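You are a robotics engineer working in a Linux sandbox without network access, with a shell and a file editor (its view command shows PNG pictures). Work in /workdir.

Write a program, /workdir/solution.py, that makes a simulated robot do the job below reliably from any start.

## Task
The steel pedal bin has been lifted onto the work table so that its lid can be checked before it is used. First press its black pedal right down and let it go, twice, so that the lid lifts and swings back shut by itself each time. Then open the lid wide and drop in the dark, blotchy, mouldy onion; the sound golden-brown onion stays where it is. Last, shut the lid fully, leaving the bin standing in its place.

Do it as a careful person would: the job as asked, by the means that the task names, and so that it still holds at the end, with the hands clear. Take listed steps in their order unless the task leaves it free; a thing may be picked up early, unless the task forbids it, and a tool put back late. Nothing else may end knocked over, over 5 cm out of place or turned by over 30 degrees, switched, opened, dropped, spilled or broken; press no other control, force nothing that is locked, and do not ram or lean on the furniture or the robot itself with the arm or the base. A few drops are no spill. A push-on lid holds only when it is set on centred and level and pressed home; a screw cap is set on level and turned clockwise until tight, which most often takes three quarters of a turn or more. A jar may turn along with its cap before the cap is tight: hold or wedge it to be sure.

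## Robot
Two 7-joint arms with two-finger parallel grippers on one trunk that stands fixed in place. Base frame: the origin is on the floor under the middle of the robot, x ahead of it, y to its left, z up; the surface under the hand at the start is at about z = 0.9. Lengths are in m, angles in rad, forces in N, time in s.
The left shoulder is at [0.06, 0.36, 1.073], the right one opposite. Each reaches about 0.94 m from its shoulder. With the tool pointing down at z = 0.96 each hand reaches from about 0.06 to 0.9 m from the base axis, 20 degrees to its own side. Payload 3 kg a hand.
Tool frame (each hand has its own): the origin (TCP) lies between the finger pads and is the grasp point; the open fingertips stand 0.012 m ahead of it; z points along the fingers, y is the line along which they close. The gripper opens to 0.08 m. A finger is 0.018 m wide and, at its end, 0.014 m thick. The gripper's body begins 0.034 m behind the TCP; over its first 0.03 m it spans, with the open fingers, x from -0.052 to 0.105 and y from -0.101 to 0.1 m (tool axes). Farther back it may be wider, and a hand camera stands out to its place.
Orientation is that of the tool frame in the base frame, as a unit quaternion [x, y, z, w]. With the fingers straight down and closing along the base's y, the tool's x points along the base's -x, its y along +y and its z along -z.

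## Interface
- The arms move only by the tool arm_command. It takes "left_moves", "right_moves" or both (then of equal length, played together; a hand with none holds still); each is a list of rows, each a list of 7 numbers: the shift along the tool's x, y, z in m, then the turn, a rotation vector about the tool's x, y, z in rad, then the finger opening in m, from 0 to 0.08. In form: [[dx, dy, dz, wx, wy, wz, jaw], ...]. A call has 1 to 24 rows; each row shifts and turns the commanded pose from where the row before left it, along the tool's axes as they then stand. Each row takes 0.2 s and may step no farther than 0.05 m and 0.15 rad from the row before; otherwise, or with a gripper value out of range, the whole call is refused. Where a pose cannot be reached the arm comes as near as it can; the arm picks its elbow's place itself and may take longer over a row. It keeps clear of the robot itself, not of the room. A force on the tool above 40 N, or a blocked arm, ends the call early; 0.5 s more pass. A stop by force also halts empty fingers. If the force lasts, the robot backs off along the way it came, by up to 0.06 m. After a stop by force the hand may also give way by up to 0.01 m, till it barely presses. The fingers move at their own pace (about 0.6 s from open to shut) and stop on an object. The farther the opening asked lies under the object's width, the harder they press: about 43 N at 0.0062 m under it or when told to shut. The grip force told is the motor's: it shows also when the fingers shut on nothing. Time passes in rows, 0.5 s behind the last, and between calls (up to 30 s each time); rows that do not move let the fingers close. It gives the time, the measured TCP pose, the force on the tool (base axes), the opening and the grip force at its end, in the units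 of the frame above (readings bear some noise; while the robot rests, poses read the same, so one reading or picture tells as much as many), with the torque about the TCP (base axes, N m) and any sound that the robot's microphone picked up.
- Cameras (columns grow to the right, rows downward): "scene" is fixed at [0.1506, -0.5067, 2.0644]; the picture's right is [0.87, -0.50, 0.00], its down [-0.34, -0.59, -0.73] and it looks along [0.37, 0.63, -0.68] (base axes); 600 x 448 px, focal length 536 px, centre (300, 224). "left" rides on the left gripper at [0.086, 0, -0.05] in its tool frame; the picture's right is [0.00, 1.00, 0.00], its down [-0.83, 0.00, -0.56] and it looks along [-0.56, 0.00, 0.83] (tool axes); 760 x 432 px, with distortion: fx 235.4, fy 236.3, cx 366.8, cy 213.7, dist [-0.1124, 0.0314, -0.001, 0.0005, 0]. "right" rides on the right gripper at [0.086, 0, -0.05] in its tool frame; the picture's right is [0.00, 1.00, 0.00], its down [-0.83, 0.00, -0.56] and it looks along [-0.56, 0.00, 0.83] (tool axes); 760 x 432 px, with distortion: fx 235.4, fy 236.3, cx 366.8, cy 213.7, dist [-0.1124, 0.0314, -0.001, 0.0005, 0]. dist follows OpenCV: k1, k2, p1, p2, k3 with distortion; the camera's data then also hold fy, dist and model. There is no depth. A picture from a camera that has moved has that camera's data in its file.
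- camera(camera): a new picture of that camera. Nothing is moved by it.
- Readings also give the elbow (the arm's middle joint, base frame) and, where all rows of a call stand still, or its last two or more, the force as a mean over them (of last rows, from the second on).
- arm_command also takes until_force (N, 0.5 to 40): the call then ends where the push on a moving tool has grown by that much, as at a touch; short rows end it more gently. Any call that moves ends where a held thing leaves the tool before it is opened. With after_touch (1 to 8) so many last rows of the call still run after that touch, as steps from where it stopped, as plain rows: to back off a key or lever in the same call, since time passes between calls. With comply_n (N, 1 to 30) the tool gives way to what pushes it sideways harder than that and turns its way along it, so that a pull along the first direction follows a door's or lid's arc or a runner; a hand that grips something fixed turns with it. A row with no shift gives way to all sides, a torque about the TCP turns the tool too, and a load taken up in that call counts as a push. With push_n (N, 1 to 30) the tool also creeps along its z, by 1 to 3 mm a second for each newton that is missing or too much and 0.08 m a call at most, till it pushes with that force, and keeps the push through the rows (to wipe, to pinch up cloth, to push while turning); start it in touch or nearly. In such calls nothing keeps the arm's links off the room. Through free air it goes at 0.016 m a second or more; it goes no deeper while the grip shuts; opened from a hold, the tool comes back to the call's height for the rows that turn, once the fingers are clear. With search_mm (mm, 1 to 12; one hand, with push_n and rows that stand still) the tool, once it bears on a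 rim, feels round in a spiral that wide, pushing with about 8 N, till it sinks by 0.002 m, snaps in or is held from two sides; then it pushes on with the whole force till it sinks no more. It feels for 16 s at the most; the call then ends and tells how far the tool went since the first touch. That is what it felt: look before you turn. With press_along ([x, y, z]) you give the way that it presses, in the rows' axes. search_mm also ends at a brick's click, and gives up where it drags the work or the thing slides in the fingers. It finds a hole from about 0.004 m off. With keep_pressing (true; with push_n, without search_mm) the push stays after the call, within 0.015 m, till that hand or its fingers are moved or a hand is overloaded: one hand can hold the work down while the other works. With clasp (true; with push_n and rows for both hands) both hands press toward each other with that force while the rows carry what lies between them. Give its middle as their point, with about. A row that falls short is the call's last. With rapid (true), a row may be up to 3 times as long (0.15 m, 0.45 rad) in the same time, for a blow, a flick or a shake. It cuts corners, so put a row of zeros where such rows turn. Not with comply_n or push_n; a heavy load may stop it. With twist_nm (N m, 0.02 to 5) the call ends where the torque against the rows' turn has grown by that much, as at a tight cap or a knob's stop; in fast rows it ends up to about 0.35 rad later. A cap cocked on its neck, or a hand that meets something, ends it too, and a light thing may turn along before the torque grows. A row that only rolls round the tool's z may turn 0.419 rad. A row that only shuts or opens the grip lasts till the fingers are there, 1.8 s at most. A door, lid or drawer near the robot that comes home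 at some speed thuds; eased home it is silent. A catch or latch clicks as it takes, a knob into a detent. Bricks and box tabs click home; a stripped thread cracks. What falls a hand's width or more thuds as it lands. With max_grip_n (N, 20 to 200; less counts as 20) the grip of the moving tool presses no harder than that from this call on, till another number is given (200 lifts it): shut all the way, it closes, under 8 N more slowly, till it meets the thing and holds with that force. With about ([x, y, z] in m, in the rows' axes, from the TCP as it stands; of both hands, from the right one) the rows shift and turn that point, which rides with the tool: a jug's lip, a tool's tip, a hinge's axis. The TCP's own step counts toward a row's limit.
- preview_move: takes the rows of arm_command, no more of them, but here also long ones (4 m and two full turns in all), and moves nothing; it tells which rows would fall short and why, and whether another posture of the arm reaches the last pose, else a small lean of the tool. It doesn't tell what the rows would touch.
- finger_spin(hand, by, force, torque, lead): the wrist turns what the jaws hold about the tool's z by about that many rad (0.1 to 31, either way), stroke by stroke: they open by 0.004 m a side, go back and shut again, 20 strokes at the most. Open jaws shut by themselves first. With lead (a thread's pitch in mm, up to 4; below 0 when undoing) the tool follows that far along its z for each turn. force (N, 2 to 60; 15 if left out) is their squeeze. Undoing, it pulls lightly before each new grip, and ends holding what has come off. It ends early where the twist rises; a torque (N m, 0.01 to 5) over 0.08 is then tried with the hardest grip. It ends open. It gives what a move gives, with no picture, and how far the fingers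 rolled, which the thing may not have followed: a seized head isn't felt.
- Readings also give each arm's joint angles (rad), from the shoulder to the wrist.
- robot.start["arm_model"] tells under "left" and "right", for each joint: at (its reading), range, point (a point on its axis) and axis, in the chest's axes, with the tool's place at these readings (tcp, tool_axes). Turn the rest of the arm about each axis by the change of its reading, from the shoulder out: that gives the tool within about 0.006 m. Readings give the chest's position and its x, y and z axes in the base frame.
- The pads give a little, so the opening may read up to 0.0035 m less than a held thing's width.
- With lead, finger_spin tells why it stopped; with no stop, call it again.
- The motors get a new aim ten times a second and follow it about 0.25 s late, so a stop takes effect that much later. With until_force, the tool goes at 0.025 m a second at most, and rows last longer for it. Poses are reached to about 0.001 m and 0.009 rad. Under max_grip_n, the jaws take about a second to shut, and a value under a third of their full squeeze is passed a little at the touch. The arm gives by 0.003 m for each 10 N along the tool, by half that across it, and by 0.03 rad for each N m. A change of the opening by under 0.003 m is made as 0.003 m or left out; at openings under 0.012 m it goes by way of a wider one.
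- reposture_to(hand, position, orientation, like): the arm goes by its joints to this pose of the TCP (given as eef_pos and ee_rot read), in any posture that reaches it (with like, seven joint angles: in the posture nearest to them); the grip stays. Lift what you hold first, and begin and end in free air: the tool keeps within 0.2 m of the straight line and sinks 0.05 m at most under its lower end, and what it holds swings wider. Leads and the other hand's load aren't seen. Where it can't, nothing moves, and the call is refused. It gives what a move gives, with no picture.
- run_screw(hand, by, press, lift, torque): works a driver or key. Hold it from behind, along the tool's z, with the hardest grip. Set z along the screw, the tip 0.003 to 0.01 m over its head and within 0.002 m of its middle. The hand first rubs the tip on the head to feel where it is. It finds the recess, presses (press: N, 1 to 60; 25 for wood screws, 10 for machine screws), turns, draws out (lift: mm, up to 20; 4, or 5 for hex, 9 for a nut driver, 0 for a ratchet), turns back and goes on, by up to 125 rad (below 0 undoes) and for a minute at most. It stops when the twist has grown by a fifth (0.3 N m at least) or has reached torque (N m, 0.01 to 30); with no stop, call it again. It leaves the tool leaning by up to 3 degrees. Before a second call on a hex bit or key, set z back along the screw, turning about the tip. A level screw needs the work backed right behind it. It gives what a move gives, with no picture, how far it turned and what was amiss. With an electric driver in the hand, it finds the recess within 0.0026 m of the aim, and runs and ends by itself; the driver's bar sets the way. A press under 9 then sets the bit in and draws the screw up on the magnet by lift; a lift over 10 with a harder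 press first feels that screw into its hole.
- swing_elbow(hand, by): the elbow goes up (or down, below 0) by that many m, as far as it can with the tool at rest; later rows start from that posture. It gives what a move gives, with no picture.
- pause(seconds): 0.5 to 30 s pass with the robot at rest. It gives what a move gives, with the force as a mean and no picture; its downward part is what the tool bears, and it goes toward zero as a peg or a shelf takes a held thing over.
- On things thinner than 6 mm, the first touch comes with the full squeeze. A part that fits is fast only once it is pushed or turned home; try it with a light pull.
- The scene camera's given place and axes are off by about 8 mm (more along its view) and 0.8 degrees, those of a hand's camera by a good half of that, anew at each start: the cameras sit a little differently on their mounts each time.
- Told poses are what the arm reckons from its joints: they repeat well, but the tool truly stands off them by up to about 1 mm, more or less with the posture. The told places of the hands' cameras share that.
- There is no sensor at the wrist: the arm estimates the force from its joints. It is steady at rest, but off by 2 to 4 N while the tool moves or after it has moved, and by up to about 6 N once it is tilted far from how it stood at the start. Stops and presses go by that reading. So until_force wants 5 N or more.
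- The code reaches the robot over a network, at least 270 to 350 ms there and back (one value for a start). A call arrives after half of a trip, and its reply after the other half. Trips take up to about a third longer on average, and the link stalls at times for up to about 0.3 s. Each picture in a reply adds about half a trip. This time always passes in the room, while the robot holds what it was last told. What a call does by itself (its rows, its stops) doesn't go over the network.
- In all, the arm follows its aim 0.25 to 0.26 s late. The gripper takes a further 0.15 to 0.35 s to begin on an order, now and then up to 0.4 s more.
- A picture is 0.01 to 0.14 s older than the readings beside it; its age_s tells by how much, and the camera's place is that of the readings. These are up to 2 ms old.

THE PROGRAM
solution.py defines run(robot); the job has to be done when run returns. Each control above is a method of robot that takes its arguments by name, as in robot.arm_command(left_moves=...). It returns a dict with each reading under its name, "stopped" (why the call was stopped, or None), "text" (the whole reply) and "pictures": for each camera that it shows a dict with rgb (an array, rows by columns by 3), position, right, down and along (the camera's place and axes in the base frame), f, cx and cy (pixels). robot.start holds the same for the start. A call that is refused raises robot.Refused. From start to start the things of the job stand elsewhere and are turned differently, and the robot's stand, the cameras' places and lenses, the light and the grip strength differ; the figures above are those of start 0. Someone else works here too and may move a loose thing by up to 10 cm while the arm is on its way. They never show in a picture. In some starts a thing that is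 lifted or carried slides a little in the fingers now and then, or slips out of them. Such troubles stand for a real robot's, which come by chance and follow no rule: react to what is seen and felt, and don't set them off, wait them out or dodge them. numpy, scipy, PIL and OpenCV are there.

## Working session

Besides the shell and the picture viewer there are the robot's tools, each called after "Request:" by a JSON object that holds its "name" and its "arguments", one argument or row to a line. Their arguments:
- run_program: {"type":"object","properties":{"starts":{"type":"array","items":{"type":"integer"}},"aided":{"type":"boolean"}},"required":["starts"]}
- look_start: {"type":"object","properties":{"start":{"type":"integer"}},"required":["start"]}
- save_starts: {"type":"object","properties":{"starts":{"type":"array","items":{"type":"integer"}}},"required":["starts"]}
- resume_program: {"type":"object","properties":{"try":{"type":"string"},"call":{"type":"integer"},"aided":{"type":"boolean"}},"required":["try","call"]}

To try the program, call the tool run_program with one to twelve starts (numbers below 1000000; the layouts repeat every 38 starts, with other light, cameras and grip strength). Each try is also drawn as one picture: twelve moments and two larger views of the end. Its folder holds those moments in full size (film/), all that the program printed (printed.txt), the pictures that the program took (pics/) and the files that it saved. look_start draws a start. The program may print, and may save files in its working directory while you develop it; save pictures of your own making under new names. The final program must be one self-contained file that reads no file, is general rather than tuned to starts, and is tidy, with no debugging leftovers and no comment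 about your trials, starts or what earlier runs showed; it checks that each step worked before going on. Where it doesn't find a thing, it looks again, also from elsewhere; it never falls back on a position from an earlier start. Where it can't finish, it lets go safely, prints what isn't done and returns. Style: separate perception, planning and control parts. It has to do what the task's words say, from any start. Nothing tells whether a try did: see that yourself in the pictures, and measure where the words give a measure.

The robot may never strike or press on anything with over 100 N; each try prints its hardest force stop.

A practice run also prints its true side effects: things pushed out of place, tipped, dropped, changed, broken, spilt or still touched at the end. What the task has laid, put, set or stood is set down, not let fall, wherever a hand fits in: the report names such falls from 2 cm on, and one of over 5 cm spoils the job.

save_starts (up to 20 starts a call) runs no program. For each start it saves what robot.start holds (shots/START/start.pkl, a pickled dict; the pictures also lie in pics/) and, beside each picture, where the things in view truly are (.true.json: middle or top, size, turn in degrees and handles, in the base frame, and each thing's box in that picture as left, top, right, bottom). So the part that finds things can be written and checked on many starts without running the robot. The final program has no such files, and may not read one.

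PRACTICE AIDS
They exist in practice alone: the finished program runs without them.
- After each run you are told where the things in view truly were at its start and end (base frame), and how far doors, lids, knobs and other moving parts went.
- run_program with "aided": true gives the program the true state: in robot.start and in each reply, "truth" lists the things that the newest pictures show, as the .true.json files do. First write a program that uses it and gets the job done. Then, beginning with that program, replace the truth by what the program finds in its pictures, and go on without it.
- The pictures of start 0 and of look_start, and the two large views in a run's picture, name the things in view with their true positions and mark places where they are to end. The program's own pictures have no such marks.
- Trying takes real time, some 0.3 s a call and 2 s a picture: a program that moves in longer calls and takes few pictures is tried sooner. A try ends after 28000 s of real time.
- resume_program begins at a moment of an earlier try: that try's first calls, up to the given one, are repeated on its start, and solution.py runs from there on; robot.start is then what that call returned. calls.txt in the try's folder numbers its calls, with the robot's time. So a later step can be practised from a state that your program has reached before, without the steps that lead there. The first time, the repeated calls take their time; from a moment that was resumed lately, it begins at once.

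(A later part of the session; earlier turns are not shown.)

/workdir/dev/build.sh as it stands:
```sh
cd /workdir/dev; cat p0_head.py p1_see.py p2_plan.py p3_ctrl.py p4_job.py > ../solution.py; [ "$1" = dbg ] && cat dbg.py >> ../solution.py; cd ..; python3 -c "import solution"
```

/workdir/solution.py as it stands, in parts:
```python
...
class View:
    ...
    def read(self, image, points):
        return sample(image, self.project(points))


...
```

```bash
cd /workdir; sh dev/build.sh; python3 - <<'EOF'
import re,ast
s=open('solution.py').read()
t=ast.parse(s)
names=set()
for n in ast.walk(t):
    if isinstance(n,(ast.FunctionDef,ast.ClassDef)): names.add(n.name)
for n in t.body:
    if isinstance(n,ast.Assign):
        for x in ast.walk(n.targets[0]):
            if isinstance(x,ast.Name): names.add(x.id)
print('unused',[n for n in names if len(re.findall(r'\b'+n+r'\b',s))<2])
print([(i+1,len(l)) for i,l in enumerate(s.splitlines()) if len(l)>100], len(s.splitlines()))
EOF
cat dev/p2_plan.py | sed -n 1,200p; sed -n 1,300p dev/p4_job.py
```

```text
unused []
[(357, 101), (383, 101), (461, 104), (476, 107), (477, 101), (610, 105), (612, 104), (685, 109), (687, 106), (926, 108), (969, 101)] 1058
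# --------------------------------------------------------------------------------------
# Planning
# --------------------------------------------------------------------------------------

# Places to look over the table from: x, y to the hand's side, z, tilt, and turn inward.
SURVEYS = [(0.28, 0.26, 1.42, 20, 20), (0.33, 0.36, 1.48, 5, 5), (0.26, 0.18, 1.48, 5, 0)]


def tool_axes(tilt, yaw):
    """Fingers tilted forward from straight down, facing along yaw, the camera behind them."""
    return turn("z", yaw) @ turn("y", -tilt) @ np.diag([-1.0, 1.0, -1.0])


def pose_with(tool_point, at, axes):
    """The pose that puts a point of the tool at a place."""
    return Pose(at - axes @ tool_point, axes)


def shoulder(hand):
    return np.array([0.06, 0.36 * SIDE[hand], 1.073])


def wrist(hand, pose):
    """About where the forearm ends: behind the hand, and off its axis toward the shoulder."""
    behind = pose.backed(WRIST_BEHIND)
    return behind.point(WRIST_ASIDE * unit(behind.local(shoulder(hand)) * [1, 1, 0]))


def overreach(hand, pose, reach=EASY_REACH):
    return max(0.0, length(wrist(hand, pose) - shoulder(hand)) - reach)


def nearer_hand(bin_):
    return "left" if bin_.y > 0.02 else "right"


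def survey_poses(attempt):
    """Both hands high and drawn back, looking over the table; each attempt from elsewhere."""
    x, y, z, tilt, inward = SURVEYS[attempt % len(SURVEYS)]
    return {hand: Pose(np.array([x, y * side, z]), tool_axes(tilt, -inward * side))
            for hand, side in SIDE.items()}


def watch_poses(bin_):
    """Each hand out of the other's way, with the whole bin and its raised lid in view."""
    places = {hand: bin_.middle + [-0.25, 0.38 * side, 0.54] for hand, side in SIDE.items()}
    return {hand: Pose(at, tool_axes(35, heading(at, bin_.middle))) for hand, at in places.items()}


def front_pose(bin_):
    """Before the bin, with both the tab and the pedal in view."""
    return Pose(bin_.frame.point([-0.24, 0, 0.44]), tool_axes(15, bin_.yaw))


def pedal_pose(bin_, height):
    """Shut fingertips at a height over the pedal, leaning so that the wrist clears the bin."""
    at = bin_.frame.point([PEDAL_FRONT + 0.013, 0, PEDAL_TOP + height])
    return pose_with([FINGER_HALF_WIDTH, 0, TIP_AHEAD], at, tool_axes(20, bin_.yaw))


def lift_pose(hand, bin_, angle, u, aside, w, dip):
    """The shut fingertips' upper edge at a point of the lid, pointing down by dip."""
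    at = bin_.lid(angle).point([u, aside * SIDE[hand], w])
    return pose_with([-FINGER_HALF_WIDTH, 0, TIP_AHEAD], at, tool_axes(90 - dip, bin_.yaw))


def under_tab_path(hand, bin_):
    return [lift_pose(hand, bin_, 0, u, 0, -0.018, 30) for u in (TAB_END + 0.035, TAB_ROOT + 0.008)]


def lid_opening_path(hand, bin_):
    """Up by the tab; once the lid is steep, down its underside to stay within reach."""
    tab = TAB_ROOT + 0.009
    by_tab = [(angle, tab, 0, 0, dip) for angle, dip in
              [(0, 30), (10, 30), (20, 25), (30, 20), (40, 15), (50, 8), (60, 0)]]
    by_underside = [(angle, u, aside, LID_UNDERSIDE, 0) for angle, u, aside in
                    [(64, 0.25, 0), (68, 0.23, 0), (74, 0.21, 0.015), (82, 0.2, 0.03),
                     (LID_WIDE - 2, 0.2, 0.03)]]
    return [lift_pose(hand, bin_, *key) for key in by_tab + by_underside]


def beside_lid_pose(hand, bin_):
    """Over the rim on the hand's side, clear of the open lid."""
    at = bin_.frame.point([-0.08, 0.16 * SIDE[hand], 0.54])
    return Pose(at, tool_axes(60, bin_.yaw - 25 * SIDE[hand]))


def straddle_pose(hand, bin_, angle, u, aside, slant, w=LID_UNDERSIDE, dip=0.0):
    """Open jaws, slanted in from the hand's side, the inner fingertip at a point of the lid."""
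    at = bin_.lid(angle).point([u, aside * SIDE[hand], w])
    fingertip = [-FINGER_HALF_WIDTH, -SIDE[hand] * JAW_OPEN / 2, TIP_AHEAD]
    return pose_with(fingertip, at, tool_axes(90 - dip, bin_.yaw - slant * SIDE[hand]))


def lid_pulling_path(hand, bin_, angle):
    """Astride the side of the upright lid, touching it with neither finger; then the outer
    finger draws it past its balance, and it sinks onto the inner one.

    The hand comes from as far aside as the arm reaches.
    """
    for slant in (55, 50, 45, 40):
        aside = LID_RADIUS - 0.009 - JAW_OPEN * cos(slant)
        clear = (LID_UNDERSIDE + LID_EDGE_TOP - JAW_OPEN * sin(slant)) / 2
        hook = straddle_pose(hand, bin_, angle, 0.134, aside, slant, clear)
        if not overreach(hand, hook, FULL_REACH):
            break
    return [hook] + [straddle_pose(hand, bin_, lower, 0.136 / sin(lower), aside, slant)
                     for lower in (70, 48)]


def lid_lowering_path(hand, bin_):
    """The inner finger slides out to the tab and bears the lid down to the rim.

    The hand dips before it straightens, so that the wrist doesn't flip over.
    """
    tab = TAB_ROOT + 0.010
    by_underside = [(46, 0.200, 0.068, 38, LID_UNDERSIDE, 10), (44, 0.222, 0.042, 20, LID_UNDERSIDE, 17),
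                    (42, 0.240, 0.020, 8, LID_UNDERSIDE, 20)]
    by_tab = [(angle, tab, 0.012, 0, 0, dip) for angle, dip in [(38, 22), (30, 22), (20, 25), (10, 28)]]
    home = [(0, tab, 0.012, 0, w, 28) for w in (0.010, -0.018)]
    return [straddle_pose(hand, bin_, *key) for key in by_underside + by_tab + home]


def box_points(*ranges):
    return stack(*np.meshgrid(*[np.linspace(low, high, 5) for low, high in ranges])).reshape(-1, 3)


# Points (tool frame) of the open fingers, the gripper, its camera and the arm's last link.
HAND_OUTLINE = np.vstack([box_points((-0.01, 0.01), (-0.056, 0.056), (-PALM_BEHIND, TIP_AHEAD)),
                          box_points((-0.032, 0.032), (-0.102, 0.102), (-0.1, -PALM_BEHIND)),
                          box_points((-0.052, CAMERA_OUT), (-0.03, 0.03), (-0.1, -PALM_BEHIND)),
                          box_points((-0.05, 0.05), (-0.05, 0.05), (-0.29, -0.1))])

# Opposite corners (bin frame) of the pedal and of the upright lid.
BIN_BOXES = [([PEDAL_FRONT, -PEDAL_HALF_WIDTH, 0], [PEDAL_BACK, PEDAL_HALF_WIDTH, PEDAL_TOP]),
             (HINGE - [0.02, LID_RADIUS, 0], HINGE + [0.05, LID_RADIUS, TAB_END])]

# Leans at which the onion's stem passes the palm: tilt, how far the TCP stays short of the
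# onion's middle, and a penalty for the less sure grip.
GRASP_LEANS = [(-38, 0.005, 0.0), (30, 0.008, 0.5)]


def distance_to_bin(points, bin_):
    local = bin_.frame.local(points)
    return min([bin_.off_axis(points).min() - BIN_RADIUS]
               + [length(local - local.clip(*box)).min() for box in BIN_BOXES])


def path_risk(hand, path, bin_):
    """By how much a path brings the hand or forearm too near the bin, or goes out of reach."""
    poses = [pose for start, end in zip(path, path[1:]) for pose in start.way_to(end, 5)]
    outline = np.vstack([pose.point(HAND_OUTLINE) for pose in poses])
    forearm = np.linspace([wrist(hand, pose) for pose in poses], shoulder(hand), 8)
    room = min(distance_to_bin(outline, bin_), distance_to_bin(forearm, bin_) - WRIST_RADIUS)
    return max(0.0, 0.03 - room) + max(overreach(hand, pose) for pose in poses)


def grasp_approach(grasp):
    """Well over the onion, near it with it in close view, and just before it."""
    return [grasp.backed(0.09).raised(0.08), grasp.backed(0.09), grasp.backed(0.06)]


def grasp_pose(hand, start, onion, bin_, attempt):
    """Round the onion's widest part, leaning to where the arm has room and reach all the way.

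    Each attempt prefers the hand turned another way.
    """
    ahead = heading(shoulder(hand), onion)
    preferred = (70, 15, 110, 45)[attempt % 4]
    options = []
    for tilt, short, penalty in GRASP_LEANS:
        for swing in range(-90, 121, 10):
            grasp = Pose(onion, tool_axes(tilt, ahead + swing * SIDE[hand])).backed(short)
            path = [start, *grasp_approach(grasp), grasp, *carry_path(hand, grasp, bin_)[:2]]
            cost = 50 * path_risk(hand, path, bin_) + abs(swing - preferred) / 300 + penalty
            options.append((cost, grasp))
    return min(options, key=lambda option: option[0])[1]


def carry_path(hand, grasp, bin_):
    """Clear of the bin's wall, up beside it, over the rim and down into its mouth.

    The hand ends as low and upright as the arm's reach allows.
    """
    yaw = heading(shoulder(hand), bin_.middle)
    for tilt in range(10, 66, 5):
        camera_dip = CAMERA_OUT * sin(tilt) - PALM_BEHIND * cos(tilt)
        over = Pose(bin_.frame.point([-0.02, 0, RIM_HEIGHT + max(0.075, 0.035 + camera_dip)]),
                    tool_axes(tilt, yaw))
        if not overreach(hand, over):
            break
    outward = circle(max(0.0, 0.28 - bin_.off_axis(grasp.position)), heading(bin_.middle, grasp.position), 0)
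    beside = over.shifted(bin_.frame.axes @ [-0.11, 0.25 * SIDE[hand], 0])
    return [grasp.shifted(outward).raised(0.09), beside, over, over.raised(min(camera_dip - 0.05, -0.01))]


# --------------------------------------------------------------------------------------
# The job
# --------------------------------------------------------------------------------------

class Job:
    """The steps in their order: one hand works while the other's camera checks on it."""

    ATTEMPTS = 5

    def __init__(self, robot):
        self.arms = Arms(robot)
        self.cameras = Cameras(self.arms)
        self.bin = None
        self.presses = 0
        self.onion_fell_at_mouth = False

    def run(self):
        steps = [("find the bin", self.survey),
                 ("press the pedal twice", self.work_pedal),
                 ("open the lid", self.open_lid),
                 ("drop in the mouldy onion", self.bin_onion),
                 ("shut the lid", self.shut_lid)]
        for done, (name, step) in enumerate(steps):
            if not self.carry_out(name, step):
                print("Not done:", "; ".join(name for name, _ in steps[done:]))
                return
        print("Done: the pedal was pressed twice, the mouldy onion is in the bin, the lid is shut.")

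    def carry_out(self, name, step):
        for attempt in range(self.ATTEMPTS):
            try:
                step(attempt)
                return True
            except (Trouble, self.arms.robot.Refused) as trouble:
                print(f"Trouble trying to {name}: {trouble}")
                for hand in SIDE:
                    self.withdraw(hand)
        return False

    # Looking and standing clear

    def withdraw(self, hand):
        """Lift a hand off the table, or back it away from the lid, and park it open."""
        if self.bin is None:
            return
        pose = self.arms.pose(hand)
        too_low = self.bin.z + 0.19 - pose.position[2]
        if too_low > 0:
            self.arms.play({hand: [pose.raised(too_low)]}, 0.015)
        elif self.bin.off_axis(pose.position) < 0.22:
            self.arms.play({hand: [pose.backed(0.08)]}, 0.015)
        self.park(hand)

    def park(self, hand):
        pose = watch_poses(self.bin)[hand]
        self.arms.place({hand: pose})
        self.arms.reposture(hand, pose)

    def look_from(self, poses):
        """Look with both hands; give whether the bin showed, and the views.

        The bin's place is brought up to date.
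        """
        self.arms.place(poses)
        views = self.cameras.views()
        found = find_bin(views)
        if found is not None:
            self.bin, self.cameras.mounts = found
            views = [view.mounted(self.cameras.mounts[view.hand]) for view in views]
        return found is not None, views

    def survey(self, attempt):
        showed, _ = self.look_from(survey_poses(attempt))
        if not showed:
            raise Trouble("the bin doesn't show")

    def face_bin(self, attempt):
        """Measure the bin from close by; give the working hand and the other hand's view."""
        if attempt > 0:
            self.survey(attempt - 1)
        hand, expected = nearer_hand(self.bin), front_pose(self.bin)
        showed, views = self.look_from({**watch_poses(self.bin), hand: expected})
        if not showed or length(front_pose(self.bin).position - expected.position) > 0.04:
            raise Trouble("the bin isn't where it was")
        return hand, next(view for view in views if view.hand != hand)

    def check_bin(self, hand):
        """Before a hand touches the bin, see with the other that it still stands in its place."""
        if not bin_stands_at(self.cameras.view(OTHER[hand]), self.bin):
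            raise Trouble("the bin isn't where it was")

    def sees(self, hand, test):
        """Whether a test holds in a hand's view, giving the lid some time to settle."""
        for _ in range(3):
            if test(self.cameras.view(hand), self.bin):
                return True
            self.arms.wait(1.0)
        return False

    # The pedal

    def work_pedal(self, attempt):
        hand, view = self.face_bin(attempt)
        if mouth_is_open(view, self.bin):
            self.shut_lid(0)
            hand, _ = self.face_bin(0)
        above = pedal_pose(self.bin, 0.14).shifted(-0.06 * self.bin.frame.axes[:, 0])
        self.arms.jaw[hand] = 0.0
        self.arms.move(hand, [above, pedal_pose(self.bin, 0.02)])
        self.check_bin(hand)
        while self.presses < 2:
            self.press_pedal(hand)
            lifted = self.sees(OTHER[hand], mouth_is_open)
            self.arms.move(hand, [pedal_pose(self.bin, 0.02)], 0.006)
            if not lifted:
                raise Trouble("the lid didn't lift")
            if not self.sees(OTHER[hand], lid_is_shut):
                raise Trouble("the lid didn't swing shut")
            self.presses += 1
        self.arms.move(hand, [above, front_pose(self.bin)])

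    def press_pedal(self, hand):
        """Most of the way at once, then slowly till the pedal's stop is felt."""
        nearly, beyond = [pedal_pose(self.bin, height - PEDAL_TRAVEL) for height in (0.004, -0.011)]
        self.arms.play({hand: [nearly]}, 0.004, until_force=35)
        for _ in range(3):
            why = self.arms.play({hand: [beyond]}, 0.0007, until_force=9)
            over_bottom = self.arms.pose(hand).position[2] - pedal_pose(self.bin, -PEDAL_TRAVEL).position[2]
            if why and abs(over_bottom) < 0.004:
                return
            if over_bottom < 0:
                break
        raise Trouble("the pedal wasn't felt to go right down")

    # The lid

    def open_lid(self, attempt):
        hand, _ = self.face_bin(attempt)
        before, under = under_tab_path(hand, self.bin)
        self.arms.jaw[hand] = 0.0
        self.arms.move(hand, [before])
        self.check_bin(hand)
        self.arms.move(hand, [under], 0.012)
        why = self.arms.play({hand: lid_opening_path(hand, self.bin)}, 0.014)
        if why not in (None, Arms.OUT_OF_REACH):
            raise Trouble(f"the {hand} hand stopped short: {why}")
        self.arms.move(hand, [self.arms.pose(hand).backed(0.06), beside_lid_pose(hand, self.bin)])
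        self.park(hand)
        if not self.sees(OTHER[hand], lambda *seen: (raised_lid_angle(*seen) or 0) >= LID_STAYS_UP):
            raise Trouble("the lid doesn't stand wide open")

    def shut_lid(self, attempt):
        hand, view = self.face_bin(attempt)
        if mouth_is_open(view, self.bin):
            self.lower_lid(hand, raised_lid_angle(view, self.bin))
        self.park(hand)
        if not all(self.sees(either, lid_is_shut) for either in SIDE):
            raise Trouble("the lid isn't seen to be shut")

    def lower_lid(self, hand, angle):
        if angle is None:
            raise Trouble("the lid's tab doesn't show")
        hook, *pulling = lid_pulling_path(hand, self.bin, angle)
        self.arms.move(hand, [beside_lid_pose(hand, self.bin), hook.backed(0.09)])
        self.check_bin(hand)
        self.arms.move(hand, [hook], 0.012)
        self.arms.move(hand, pulling, 0.010)
        *lowering, home = lid_lowering_path(hand, self.bin)
        self.arms.move(hand, lowering, 0.012)
        self.arms.move(hand, [home], 0.002)
        self.arms.move(hand, [home.shifted(-0.05 * self.bin.frame.axes[:, 0]), front_pose(self.bin)])

    # The onion

    def bin_onion(self, attempt):
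        onion = self.search_onion([*map(survey_poses, range(len(SURVEYS))), watch_poses(self.bin)])
        if onion is None and self.onion_fell_at_mouth:
            print("The onion left the fingers over the bin's mouth, and it isn't on the table.")
            return
        if onion is None:
            raise Trouble("the mouldy onion doesn't show")
        self.onion_fell_at_mouth = False
        hand = "left" if onion[1] > self.bin.y else "right"
        self.arms.place(watch_poses(self.bin))
        if not self.sees(OTHER[hand], mouth_is_open):
            self.open_lid(0)
        grasp = self.approach_onion(hand, onion, attempt)
        self.grip_onion(hand, grasp)
        self.carry_onion(hand, grasp)
        if self.search_onion([survey_poses(0)]) is not None:
            raise Trouble("the mouldy onion is still on the table")

    def search_onion(self, lookouts):
        """The mouldy onion's middle, looked for from one place after another; or None."""
        for poses in lookouts:
            _, views = self.look_from(poses)
            onion = find_onion(views, self.bin)
            if onion is not None:
                return onion
        return None

    def approach_onion(self, hand, onion, attempt):
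        """Come down on the onion, looking at each stage; start over where it has moved."""
        for _ in range(4):
            grasp = grasp_pose(hand, self.arms.pose(hand), onion, self.bin, attempt)
            for stage, step in enumerate((0.04, 0.03, 0.015)):
                self.arms.move(hand, [grasp_approach(grasp)[stage]], step)
                before, onion = onion, find_onion([self.cameras.view(hand)], self.bin)
                if onion is None:
                    raise Trouble("the mouldy onion went out of sight")
                if length(onion - before) > 0.015:
                    self.arms.move(hand, grasp_approach(grasp)[:1])
                    break
                grasp = grasp.shifted(onion - before)
            else:
                return grasp
        raise Trouble("the mouldy onion doesn't stay in one place")

    def grip_onion(self, hand, grasp):
        self.arms.play({hand: [grasp.backed(0.05), grasp]}, 0.005, until_force=8)
        if not self.arms.is_at(hand, grasp, within=0.012):
            raise Trouble("the fingers didn't get round the onion")
        self.arms.set_jaw(hand, 0.0, max_grip_n=30)
        if not self.holds_onion(hand):
            self.arms.set_jaw(hand, JAW_OPEN)
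            raise Trouble("the fingers missed the onion")

    def holds_onion(self, hand):
        return self.arms.gap(hand) > 1.4 * ONION_RADIUS

    def carry_onion(self, hand, grasp):
        """Carry the onion into the bin's mouth and let it go; on trouble it is put back."""
        path = carry_path(hand, grasp, self.bin)
        try:
            self.arms.move(hand, [grasp.raised(0.03)], 0.015)
            self.check_bin(hand)
            self.arms.move(hand, path)
            if not self.holds_onion(hand):
                raise Trouble("the onion slipped out")
        except Trouble:
            self.arms.wait(1.0)
            if self.holds_onion(hand):
                self.put_back(hand, grasp, path)
            else:
                self.onion_fell_at_mouth = self.bin.off_axis(self.arms.pose(hand).position) < 0.16
            raise
        self.arms.set_jaw(hand, JAW_OPEN)
        self.onion_fell_at_mouth = True
        self.arms.move(hand, [path[-2], watch_poses(self.bin)[hand]])

    def put_back(self, hand, grasp, path):
        here = self.arms.pose(hand).position
        nearest = int(np.argmin([length(pose.position - here) for pose in path]))
        self.arms.play({hand: path[nearest::-1] + [grasp.raised(0.02)]})
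        self.arms.play({hand: [grasp]}, 0.005, until_force=8)
        self.arms.set_jaw(hand, JAW_OPEN)


def run(robot):
    Job(robot).run()
```

```bash
cd /workdir && wc -l solution.py && sed -n 1,420p solution.py
```

```text
1058 solution.py
"""Pedal bin: work the pedal twice, open the lid, bin the mouldy onion, shut the lid.

Parts: known shapes, perception, planning, control, and the job's steps.
Lengths are in m; angles are in degrees unless a name says otherwise.
"""
import copy
from dataclasses import astuple, dataclass
from typing import NamedTuple

import cv2
import numpy as np
from scipy.ndimage import map_coordinates
from scipy.optimize import least_squares
from scipy.spatial.transform import Rotation

# --------------------------------------------------------------------------------------
# Known shapes
# --------------------------------------------------------------------------------------

SIDE = {"left": 1.0, "right": -1.0}
OTHER = {"left": "right", "right": "left"}
TABLE_Z = 0.9

# Tool frame: the fingers point along z and close along y; the camera stands out along x.
JAW_OPEN = 0.08
TIP_AHEAD = 0.012
FINGER_HALF_WIDTH = 0.009
PAD_NEAR, PAD_FAR, PAD_HEEL, PAD_THICKNESS = 0.0067, -0.0114, -0.0032, 0.0107
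PALM_BEHIND = 0.034
CAMERA_OUT = 0.105
WRIST_BEHIND, WRIST_ASIDE, WRIST_RADIUS = 0.207, 0.088, 0.075
EASY_REACH, FULL_REACH = 0.66, 0.70

# Bin frame: the origin is under the bin's middle, x runs from the pedal to the hinge, z is up.
BIN_RADIUS, WALL_RADIUS = 0.123, 0.121
FOOT_HEIGHT, BAND_HEIGHT, RIM_HEIGHT = 0.025, 0.3375, 0.347
HINGE = np.array([0.125, 0.0, 0.349])
PEDAL_FRONT, PEDAL_BACK, PEDAL_HALF_WIDTH = -0.173, -0.127, 0.046
PEDAL_TOP, PEDAL_THICKNESS, PEDAL_TRAVEL = 0.044, 0.010, 0.030

# Lid frame: u runs from the hinge to the tab, v to the bin's left, w out of the lid's top.
LID_RADIUS, LID_UNDERSIDE, LID_EDGE_TOP = 0.125, -0.004, 0.018
TAB_ROOT, TAB_END, TAB_HALF_ANGLE = 0.251, 0.275, 30.0
LID_STAYS_UP, LID_WIDE = 78.0, 94.0

ONION_RADIUS, ONION_MIDDLE = 0.036, 0.030


def sin(degrees):
    return np.sin(np.radians(degrees))


def cos(degrees):
    return np.cos(np.radians(degrees))


def turn(axis, degrees):
    return Rotation.from_euler(axis, degrees, degrees=True).as_matrix()


def length(vectors):
    return np.linalg.norm(vectors, axis=-1)


def unit(vectors):
    return vectors / length(vectors)[..., None]


def stack(x, y, z):
    return np.stack(np.broadcast_arrays(x, y, z), axis=-1).astype(float)


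def circle(radius, angles, z):
    return stack(radius * cos(angles), radius * sin(angles), z)


def heading(start, end):
    way = np.subtract(end, start)
    return np.degrees(np.arctan2(way[..., 1], way[..., 0]))


class Pose(NamedTuple):
    position: np.ndarray
    axes: np.ndarray

    def point(self, local):
        return np.asarray(local, float) @ self.axes.T + self.position

    def local(self, points):
        return (np.asarray(points, float) - self.position) @ self.axes

    def shifted(self, shift):
        return Pose(self.position + shift, self.axes)

    def raised(self, height):
        return self.shifted([0.0, 0.0, height])

    def backed(self, distance):
        return self.shifted(-distance * self.axes[:, 2])

    def step_to(self, goal):
        """The shift and the rotation vector (rad), in this pose's axes, that lead to another."""
        return self.local(goal.position), Rotation.from_matrix(self.axes.T @ goal.axes).as_rotvec()

    def way_to(self, goal, count):
        """Evenly spaced poses on the straight way to another, which is the last of them."""
        shift, spin = self.step_to(goal)
        shares = np.linspace(0, 1, count + 1)[1:, None]
        return list(map(Pose, self.point(shares * shift),
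                        self.axes @ Rotation.from_rotvec(shares * spin).as_matrix()))


@dataclass(frozen=True)
class Bin:
    x: float
    y: float
    z: float
    yaw: float

    @property
    def middle(self):
        return np.array([self.x, self.y, self.z])

    @property
    def frame(self):
        return Pose(self.middle, turn("z", self.yaw))

    def lid(self, angle):
        """The lid's frame (u, v, w) when it stands open by this angle."""
        axes = self.frame.axes @ turn("y", angle) @ np.diag([-1.0, 1.0, 1.0])
        return Pose(self.frame.point(HINGE), axes)

    def off_axis(self, points):
        return length((points - self.middle)[..., :2])


# --------------------------------------------------------------------------------------
# Perception
# --------------------------------------------------------------------------------------

# How far fitted values may stray from their first guess for the price of one pixel.
MOUNT_LEEWAY = np.array([0.006] * 3 + [0.005] * 3)
BIN_LEEWAY = np.array([0.05, 0.05, 0.0005, 20.0])
LID_LEEWAY = np.array([10.0])
BALL_LEEWAY = np.array([0.02, 0.02, 0.0002])


class View:
    """A hand camera's picture, in which points of the room can be looked up.

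    The mount is how the camera sits off its given place: a shift in the tool's axes and a
    rotation vector in its own.
    """

    def __init__(self, hand, picture, tool, gap, mount):
        self.hand, self.tool, self.gap = hand, tool, gap
        self.given = Pose(np.asarray(picture["position"], float),
                          np.column_stack([picture[key] for key in ("right", "down", "along")]))
        self.focal = np.array([picture["f"], picture.get("fy", picture["f"])])
        self.centre = np.array([picture["cx"], picture["cy"]])
        self.distortion = picture.get("dist", np.zeros(5))
        self.mount, self.camera = mount, self.camera_with(mount)
        self.rgb = cv2.GaussianBlur(np.asarray(picture["rgb"], np.float32), (0, 0), 0.6)
        self.shade = self.rgb.mean(axis=2)
        hidden = self.hand_mask()
        self.room_shade = np.where(hidden, np.nan, self.shade)
        self.room_blue = np.where(hidden, np.nan, self.rgb[:, :, 2])

    def camera_with(self, mount):
        return Pose(self.given.position + self.tool.axes @ mount[:3],
                    self.given.axes @ Rotation.from_rotvec(mount[3:]).as_matrix())

    def mounted(self, mount):
        view = copy.copy(self)
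        view.mount, view.camera = mount, self.camera_with(mount)
        return view

    def project(self, points):
        """Pixels (column, row) of points; not a number where they are far out of view."""
        local = self.camera.local(points)
        depth = np.where(local[..., 2] > 0.4 * length(local[..., :2]), local[..., 2], np.nan)
        x, y = local[..., 0] / depth, local[..., 1] / depth
        k1, k2, p1, p2, k3 = self.distortion
        r2 = x * x + y * y
        scale = 1 + r2 * (k1 + r2 * (k2 + r2 * k3))
        bent = np.stack([x * scale + 2 * p1 * x * y + p2 * (r2 + 2 * x * x),
                         y * scale + 2 * p2 * x * y + p1 * (r2 + 2 * y * y)], axis=-1)
        return bent * self.focal + self.centre

    def hand_mask(self):
        """The pixels that the hand's own fingers and palm hide."""
        mask = np.zeros(self.shade.shape, np.uint8)
        sections = [(0.009, -0.003, 0.016, 0.014), (0.010, -0.003, 0.024, -0.006),
                    (0.016, 0.0, 0.034, -PALM_BEHIND)]
        for side in SIDE.values():
            corners = [[x, side * (self.gap / 2 + y), z] for half, inner, outer, z in sections
                       for x in (-half, half) for y in (inner, outer)]
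            pixels = self.project(self.tool.point(corners)).astype(np.int32)
            cv2.fillConvexPoly(mask, cv2.convexHull(pixels), 1)
        mask[int(self.project(self.tool.point([0.025, 0, -PALM_BEHIND]))[1]):] = 1
        return mask > 0

    def read(self, image, points):
        return sample(image, self.project(points))


class Sight(NamedTuple):
    """Edges of a dark part that should show in one of a view's images.

    Each edge is three points: one on it, one next to that along it, and one in the dark.
    """
    view: View
    image: np.ndarray
    edges: np.ndarray


def sample(image, pixels):
    """Values of an image at pixels; not a number outside of it."""
    where = np.nan_to_num(np.moveaxis(pixels[..., ::-1], -1, 0), nan=-9.0)
    return map_coordinates(image, where, order=1, cval=np.nan)


def contrast(light, dark):
    """How much brighter one value is than another, limited; nothing where either is unseen."""
    return np.nan_to_num(np.clip(np.log((light + 8) / (dark + 8)), -0.3, 0.5))


def make_edges(points, along, inward):
    return np.stack([points, points + 0.001 * along, points + 0.001 * np.asarray(inward)], axis=-2)


def straight_edges(start, end, inward, count):
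    return make_edges(np.linspace(start, end, count), unit(np.subtract(end, start)), inward)


def ring_edges(radius, angles, z, dark_above):
    return make_edges(circle(radius, angles, z), circle(1, angles + 90, 0),
                      [0, 0, 1 if dark_above else -1])


def outline_likeness(sight, margin, shifts=0.0):
    """How much lighter it is just outside of a sight's (shifted) edges than just inside."""
    points, inward = sight.edges[:, 0] + shifts, unit(sight.edges[:, 2] - sight.edges[:, 0])
    light, dark = [sight.view.read(sight.image, points + way * inward) for way in (-margin, margin)]
    return contrast(light, dark).mean(axis=-1)


def match_edges(sight, reach):
    """For each edge: the pixel of the clearest dark-to-light step near it, its normal, and
    the step's contrast (not a number where the edge is out of view)."""
    pixels = sight.view.project(sight.edges)
    normals = unit(pixels[:, 1] - pixels[:, 0])[:, ::-1] * [1, -1]
    normals *= -np.sign(np.sum(normals * (pixels[:, 2] - pixels[:, 0]), axis=1))[:, None]
    offsets = np.arange(-reach - 1, reach + 1.01, 0.125)
    profile = sample(sight.image, pixels[:, :1] + offsets[:, None] * normals[:, None])
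    dark, light, offsets = profile[:, :-16], profile[:, 16:], offsets[8:-8]
    best = np.argmax(np.nan_to_num(light - dark) * (1 - 0.2 * (offsets / reach) ** 2), axis=1)
    each = np.arange(len(pixels))
    height = contrast(light[each, best], dark[each, best])
    height[np.isnan(profile).any(axis=1)] = np.nan
    return pixels[:, 0] + offsets[best, None] * normals, normals, height


def edge_misses(sight, match):
    """By how many pixels each edge misses its step; not a number where it has none."""
    steps, normals, height = match
    misses = np.sum((sight.view.project(sight.edges[:, 0]) - steps) * normals, axis=1)
    return np.where(height > 0.1, misses, np.nan)


def agreement(sight, tolerance=1.5):
    """How many of a sight's edges lie on a step of the picture, and how many are in view."""
    match = match_edges(sight, 2 * tolerance)
    return np.sum(np.abs(edge_misses(sight, match)) < tolerance), np.sum(~np.isnan(match[2]))


def fit_edges(sights_of, guess, leeway, reaches):
    """Adjust values till the sights that follow from them lie on the pictures' steps."""
    def residuals(trial, matches, reach):
        misses = np.nan_to_num(np.concatenate(list(map(edge_misses, sights_of(trial), matches))))
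        return np.append(misses / np.hypot(1, 3 * misses / reach) ** 0.7, (trial - guess) / leeway)

    values = guess = np.asarray(guess, float)
    for reach in reaches:
        matches = [match_edges(sight, reach) for sight in sights_of(values)]
        values = least_squares(residuals, values, args=(matches, reach), x_scale=leeway,
                               xtol=1e-5, ftol=1e-4).x
    return values


def pad_sight(view):
    """The outline of the black finger pads, which tells how the camera sits on the hand."""
    inner, outer, back = view.gap / 2 + np.array([0.003, 0.008, PAD_THICKNESS])
    root = back - 0.0008
    one = np.vstack([
        straight_edges([PAD_NEAR, inner, TIP_AHEAD], [PAD_NEAR, outer, TIP_AHEAD], [0, 0, -1], 6),
        straight_edges([PAD_NEAR, back, -0.002], [PAD_NEAR, back, 0.010], [0, -1, 0], 8),
        straight_edges([0.004, root, PAD_HEEL], [-0.008, root, PAD_HEEL], [0, -1, 0], 6),
        straight_edges([PAD_FAR, inner, PAD_HEEL], [PAD_FAR, outer, PAD_HEEL], [1, 0, 0], 6)])
    return Sight(view, view.shade, view.tool.point(np.vstack([one, one * [1, -1, 1]])))


def find_mount(view):
    """The camera's mount as far as the finger pads tell it, or None."""
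    steps = np.linspace(-0.018, 0.018, 31)
    shifts = stack(*np.meshgrid(steps, steps, steps)).reshape(-1, 3)
    sight = pad_sight(view.mounted(np.zeros(6)))
    likeness = outline_likeness(sight, 0.0015, -(shifts @ view.tool.axes.T)[:, None])
    mount = fit_edges(lambda trial: [pad_sight(view.mounted(trial))],
                      [*shifts[np.argmax(likeness)], 0, 0, 0], MOUNT_LEEWAY, (4, 2))
    agreed, _ = agreement(pad_sight(view.mounted(mount)))
    return mount if agreed > 0.7 * len(sight.edges) else None


def table_grid(step, z):
    """Places over the part of the table that the arms can reach."""
    x, y = np.meshgrid(np.arange(0.15, 1.0, step), np.arange(-0.9, 0.9, step))
    return stack(x, y, z).reshape(-1, 3)


def facing_angles(view, middles, count):
    """Angles round bins standing at these middles, on the side that faces the camera."""
    distance = np.maximum(length((view.camera.position - middles)[..., :2]), BIN_RADIUS)
    spread = 0.9 * np.degrees(np.arccos(BIN_RADIUS / distance))
    return (heading(middles, view.camera.position)[..., None]
            + spread[..., None] * np.linspace(-1, 1, count))


def rings_sight(view, bin_):
    """The edges of the bin's black foot ring and rim band that face the camera."""
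    angles = facing_angles(view, bin_.middle, 30)
    edges = np.vstack([ring_edges(BIN_RADIUS, angles, 0, True),
                       ring_edges(WALL_RADIUS, angles, FOOT_HEIGHT, False),
                       ring_edges(BIN_RADIUS, angles, BAND_HEIGHT, True)])
    return Sight(view, view.room_shade, edges + bin_.middle)


def pedal_sight(view, bin_):
    """The black pedal's outline against the table."""
    camera = bin_.frame.local(view.given.position)
    x, z = PEDAL_FRONT, PEDAL_TOP - PEDAL_THICKNESS * (camera[0] < PEDAL_FRONT)
    edges = [straight_edges([x, -0.035, z], [x, 0.035, z], [1, 0, 0], 12)]
    for side in SIDE.values():
        y = side * PEDAL_HALF_WIDTH
        z = PEDAL_TOP - PEDAL_THICKNESS * (side * camera[1] > PEDAL_HALF_WIDTH)
        edges.append(straight_edges([x + 0.009, y, z], [x + 0.034, y, z], [0, -side, 0], 8))
    return Sight(view, view.room_shade, bin_.frame.point(np.vstack(edges)))


def bin_likeness(view, middles):
    """How well a black foot ring and a black rim band show round each of these middles."""
    angles = facing_angles(view, middles, 11)

    def shade(radius, z):
        return view.read(view.room_shade, middles[:, None] + circle(radius, angles, z))

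    foot = contrast(np.minimum(shade(WALL_RADIUS, FOOT_HEIGHT + 0.02), shade(BIN_RADIUS + 0.012, 0)),
                    shade(BIN_RADIUS, FOOT_HEIGHT / 2))
    band = contrast(shade(WALL_RADIUS, BAND_HEIGHT - 0.012), shade(BIN_RADIUS, BAND_HEIGHT + 0.004))
    return foot.mean(axis=1) + band.mean(axis=1)


def rings_agree(view, bin_):
    agreed, in_view = agreement(rings_sight(view, bin_))
    return agreed >= max(25, 0.5 * in_view)


def bin_stands_at(view, bin_):
    """Whether the bin's rings show within a few millimetres of this place."""
    def moved(place):
        return Bin(*place, bin_.z, bin_.yaw)

    place = fit_edges(lambda trial: [rings_sight(view, moved(trial))], bin_.middle[:2],
                      BIN_LEEWAY[:2], (8, 5, 3))
    return length(place - bin_.middle[:2]) < 0.008 and rings_agree(view, moved(place))


def find_bin(views):
    """The bin and the cameras' mounts, fitted together to one view of each hand; or None."""
    def sights_of(trial):
        mounted = map(View.mounted, views, trial[4:].reshape(-1, 6))
        return [sight for view in mounted for sight in (
            rings_sight(view, Bin(*trial[:4])), pedal_sight(view, Bin(*trial[:4])), pad_sight(view))]

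    middles = table_grid(0.006, TABLE_Z)
    middle = middles[np.argmax(sum(bin_likeness(view, middles) for view in views))]
    guess = max([Bin(*middle, yaw) for yaw in range(-100, 101, 2)], key=lambda bin_: sum(
        outline_likeness(pedal_sight(view, bin_), 0.009) for view in views))
    values = fit_edges(sights_of, np.concatenate([astuple(guess)] + [view.mount for view in views]),
                       np.concatenate([BIN_LEEWAY] + [MOUNT_LEEWAY] * len(views)), (6, 4, 3))
    bin_, mounted = Bin(*values[:4]), list(map(View.mounted, views, values[4:].reshape(-1, 6)))
    if not any(rings_agree(view, bin_) and agreement(pedal_sight(view, bin_))[0] >= 20
               for view in mounted):
        return None
    return bin_, {view.hand: view.mount for view in mounted}


def mouth_is_open(view, bin_):
    """Whether the black inside shows where the shut lid would be."""
    angles = facing_angles(view, bin_.middle, 11)
    mouth = np.vstack([circle(radius, angles, RIM_HEIGHT) for radius in (0.0, 0.03, 0.06)])
    wall = circle(WALL_RADIUS, angles, BAND_HEIGHT - 0.04)
    light, dark = [view.read(view.room_shade, points + bin_.middle) for points in (wall, mouth)]
    return np.mean(dark < 0.42 * np.median(np.nan_to_num(light))) > 0.5


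def skirt_sight(view, bin_, angle):
    """The lower edge of the lid's steel skirt, over the black rim band and beside the tab."""
    angles = 180 + bin_.yaw - facing_angles(view, bin_.middle, 40)
    angles = angles[cos(angles) < cos(TAB_HALF_ANGLE)]
    edges = ring_edges(LID_RADIUS, angles, 0, False) + [HINGE[0], 0, 0]
    return Sight(view, view.room_shade, bin_.lid(angle).point(edges))


def lid_is_shut(view, bin_):
    [angle] = fit_edges(lambda trial: [skirt_sight(view, bin_, *trial)], [0.0], LID_LEEWAY, (5, 3))
    agreed, in_view = agreement(skirt_sight(view, bin_, angle))
    return abs(angle) < 1.5 and agreed >= max(8, 0.3 * in_view) and not mouth_is_open(view, bin_)
```

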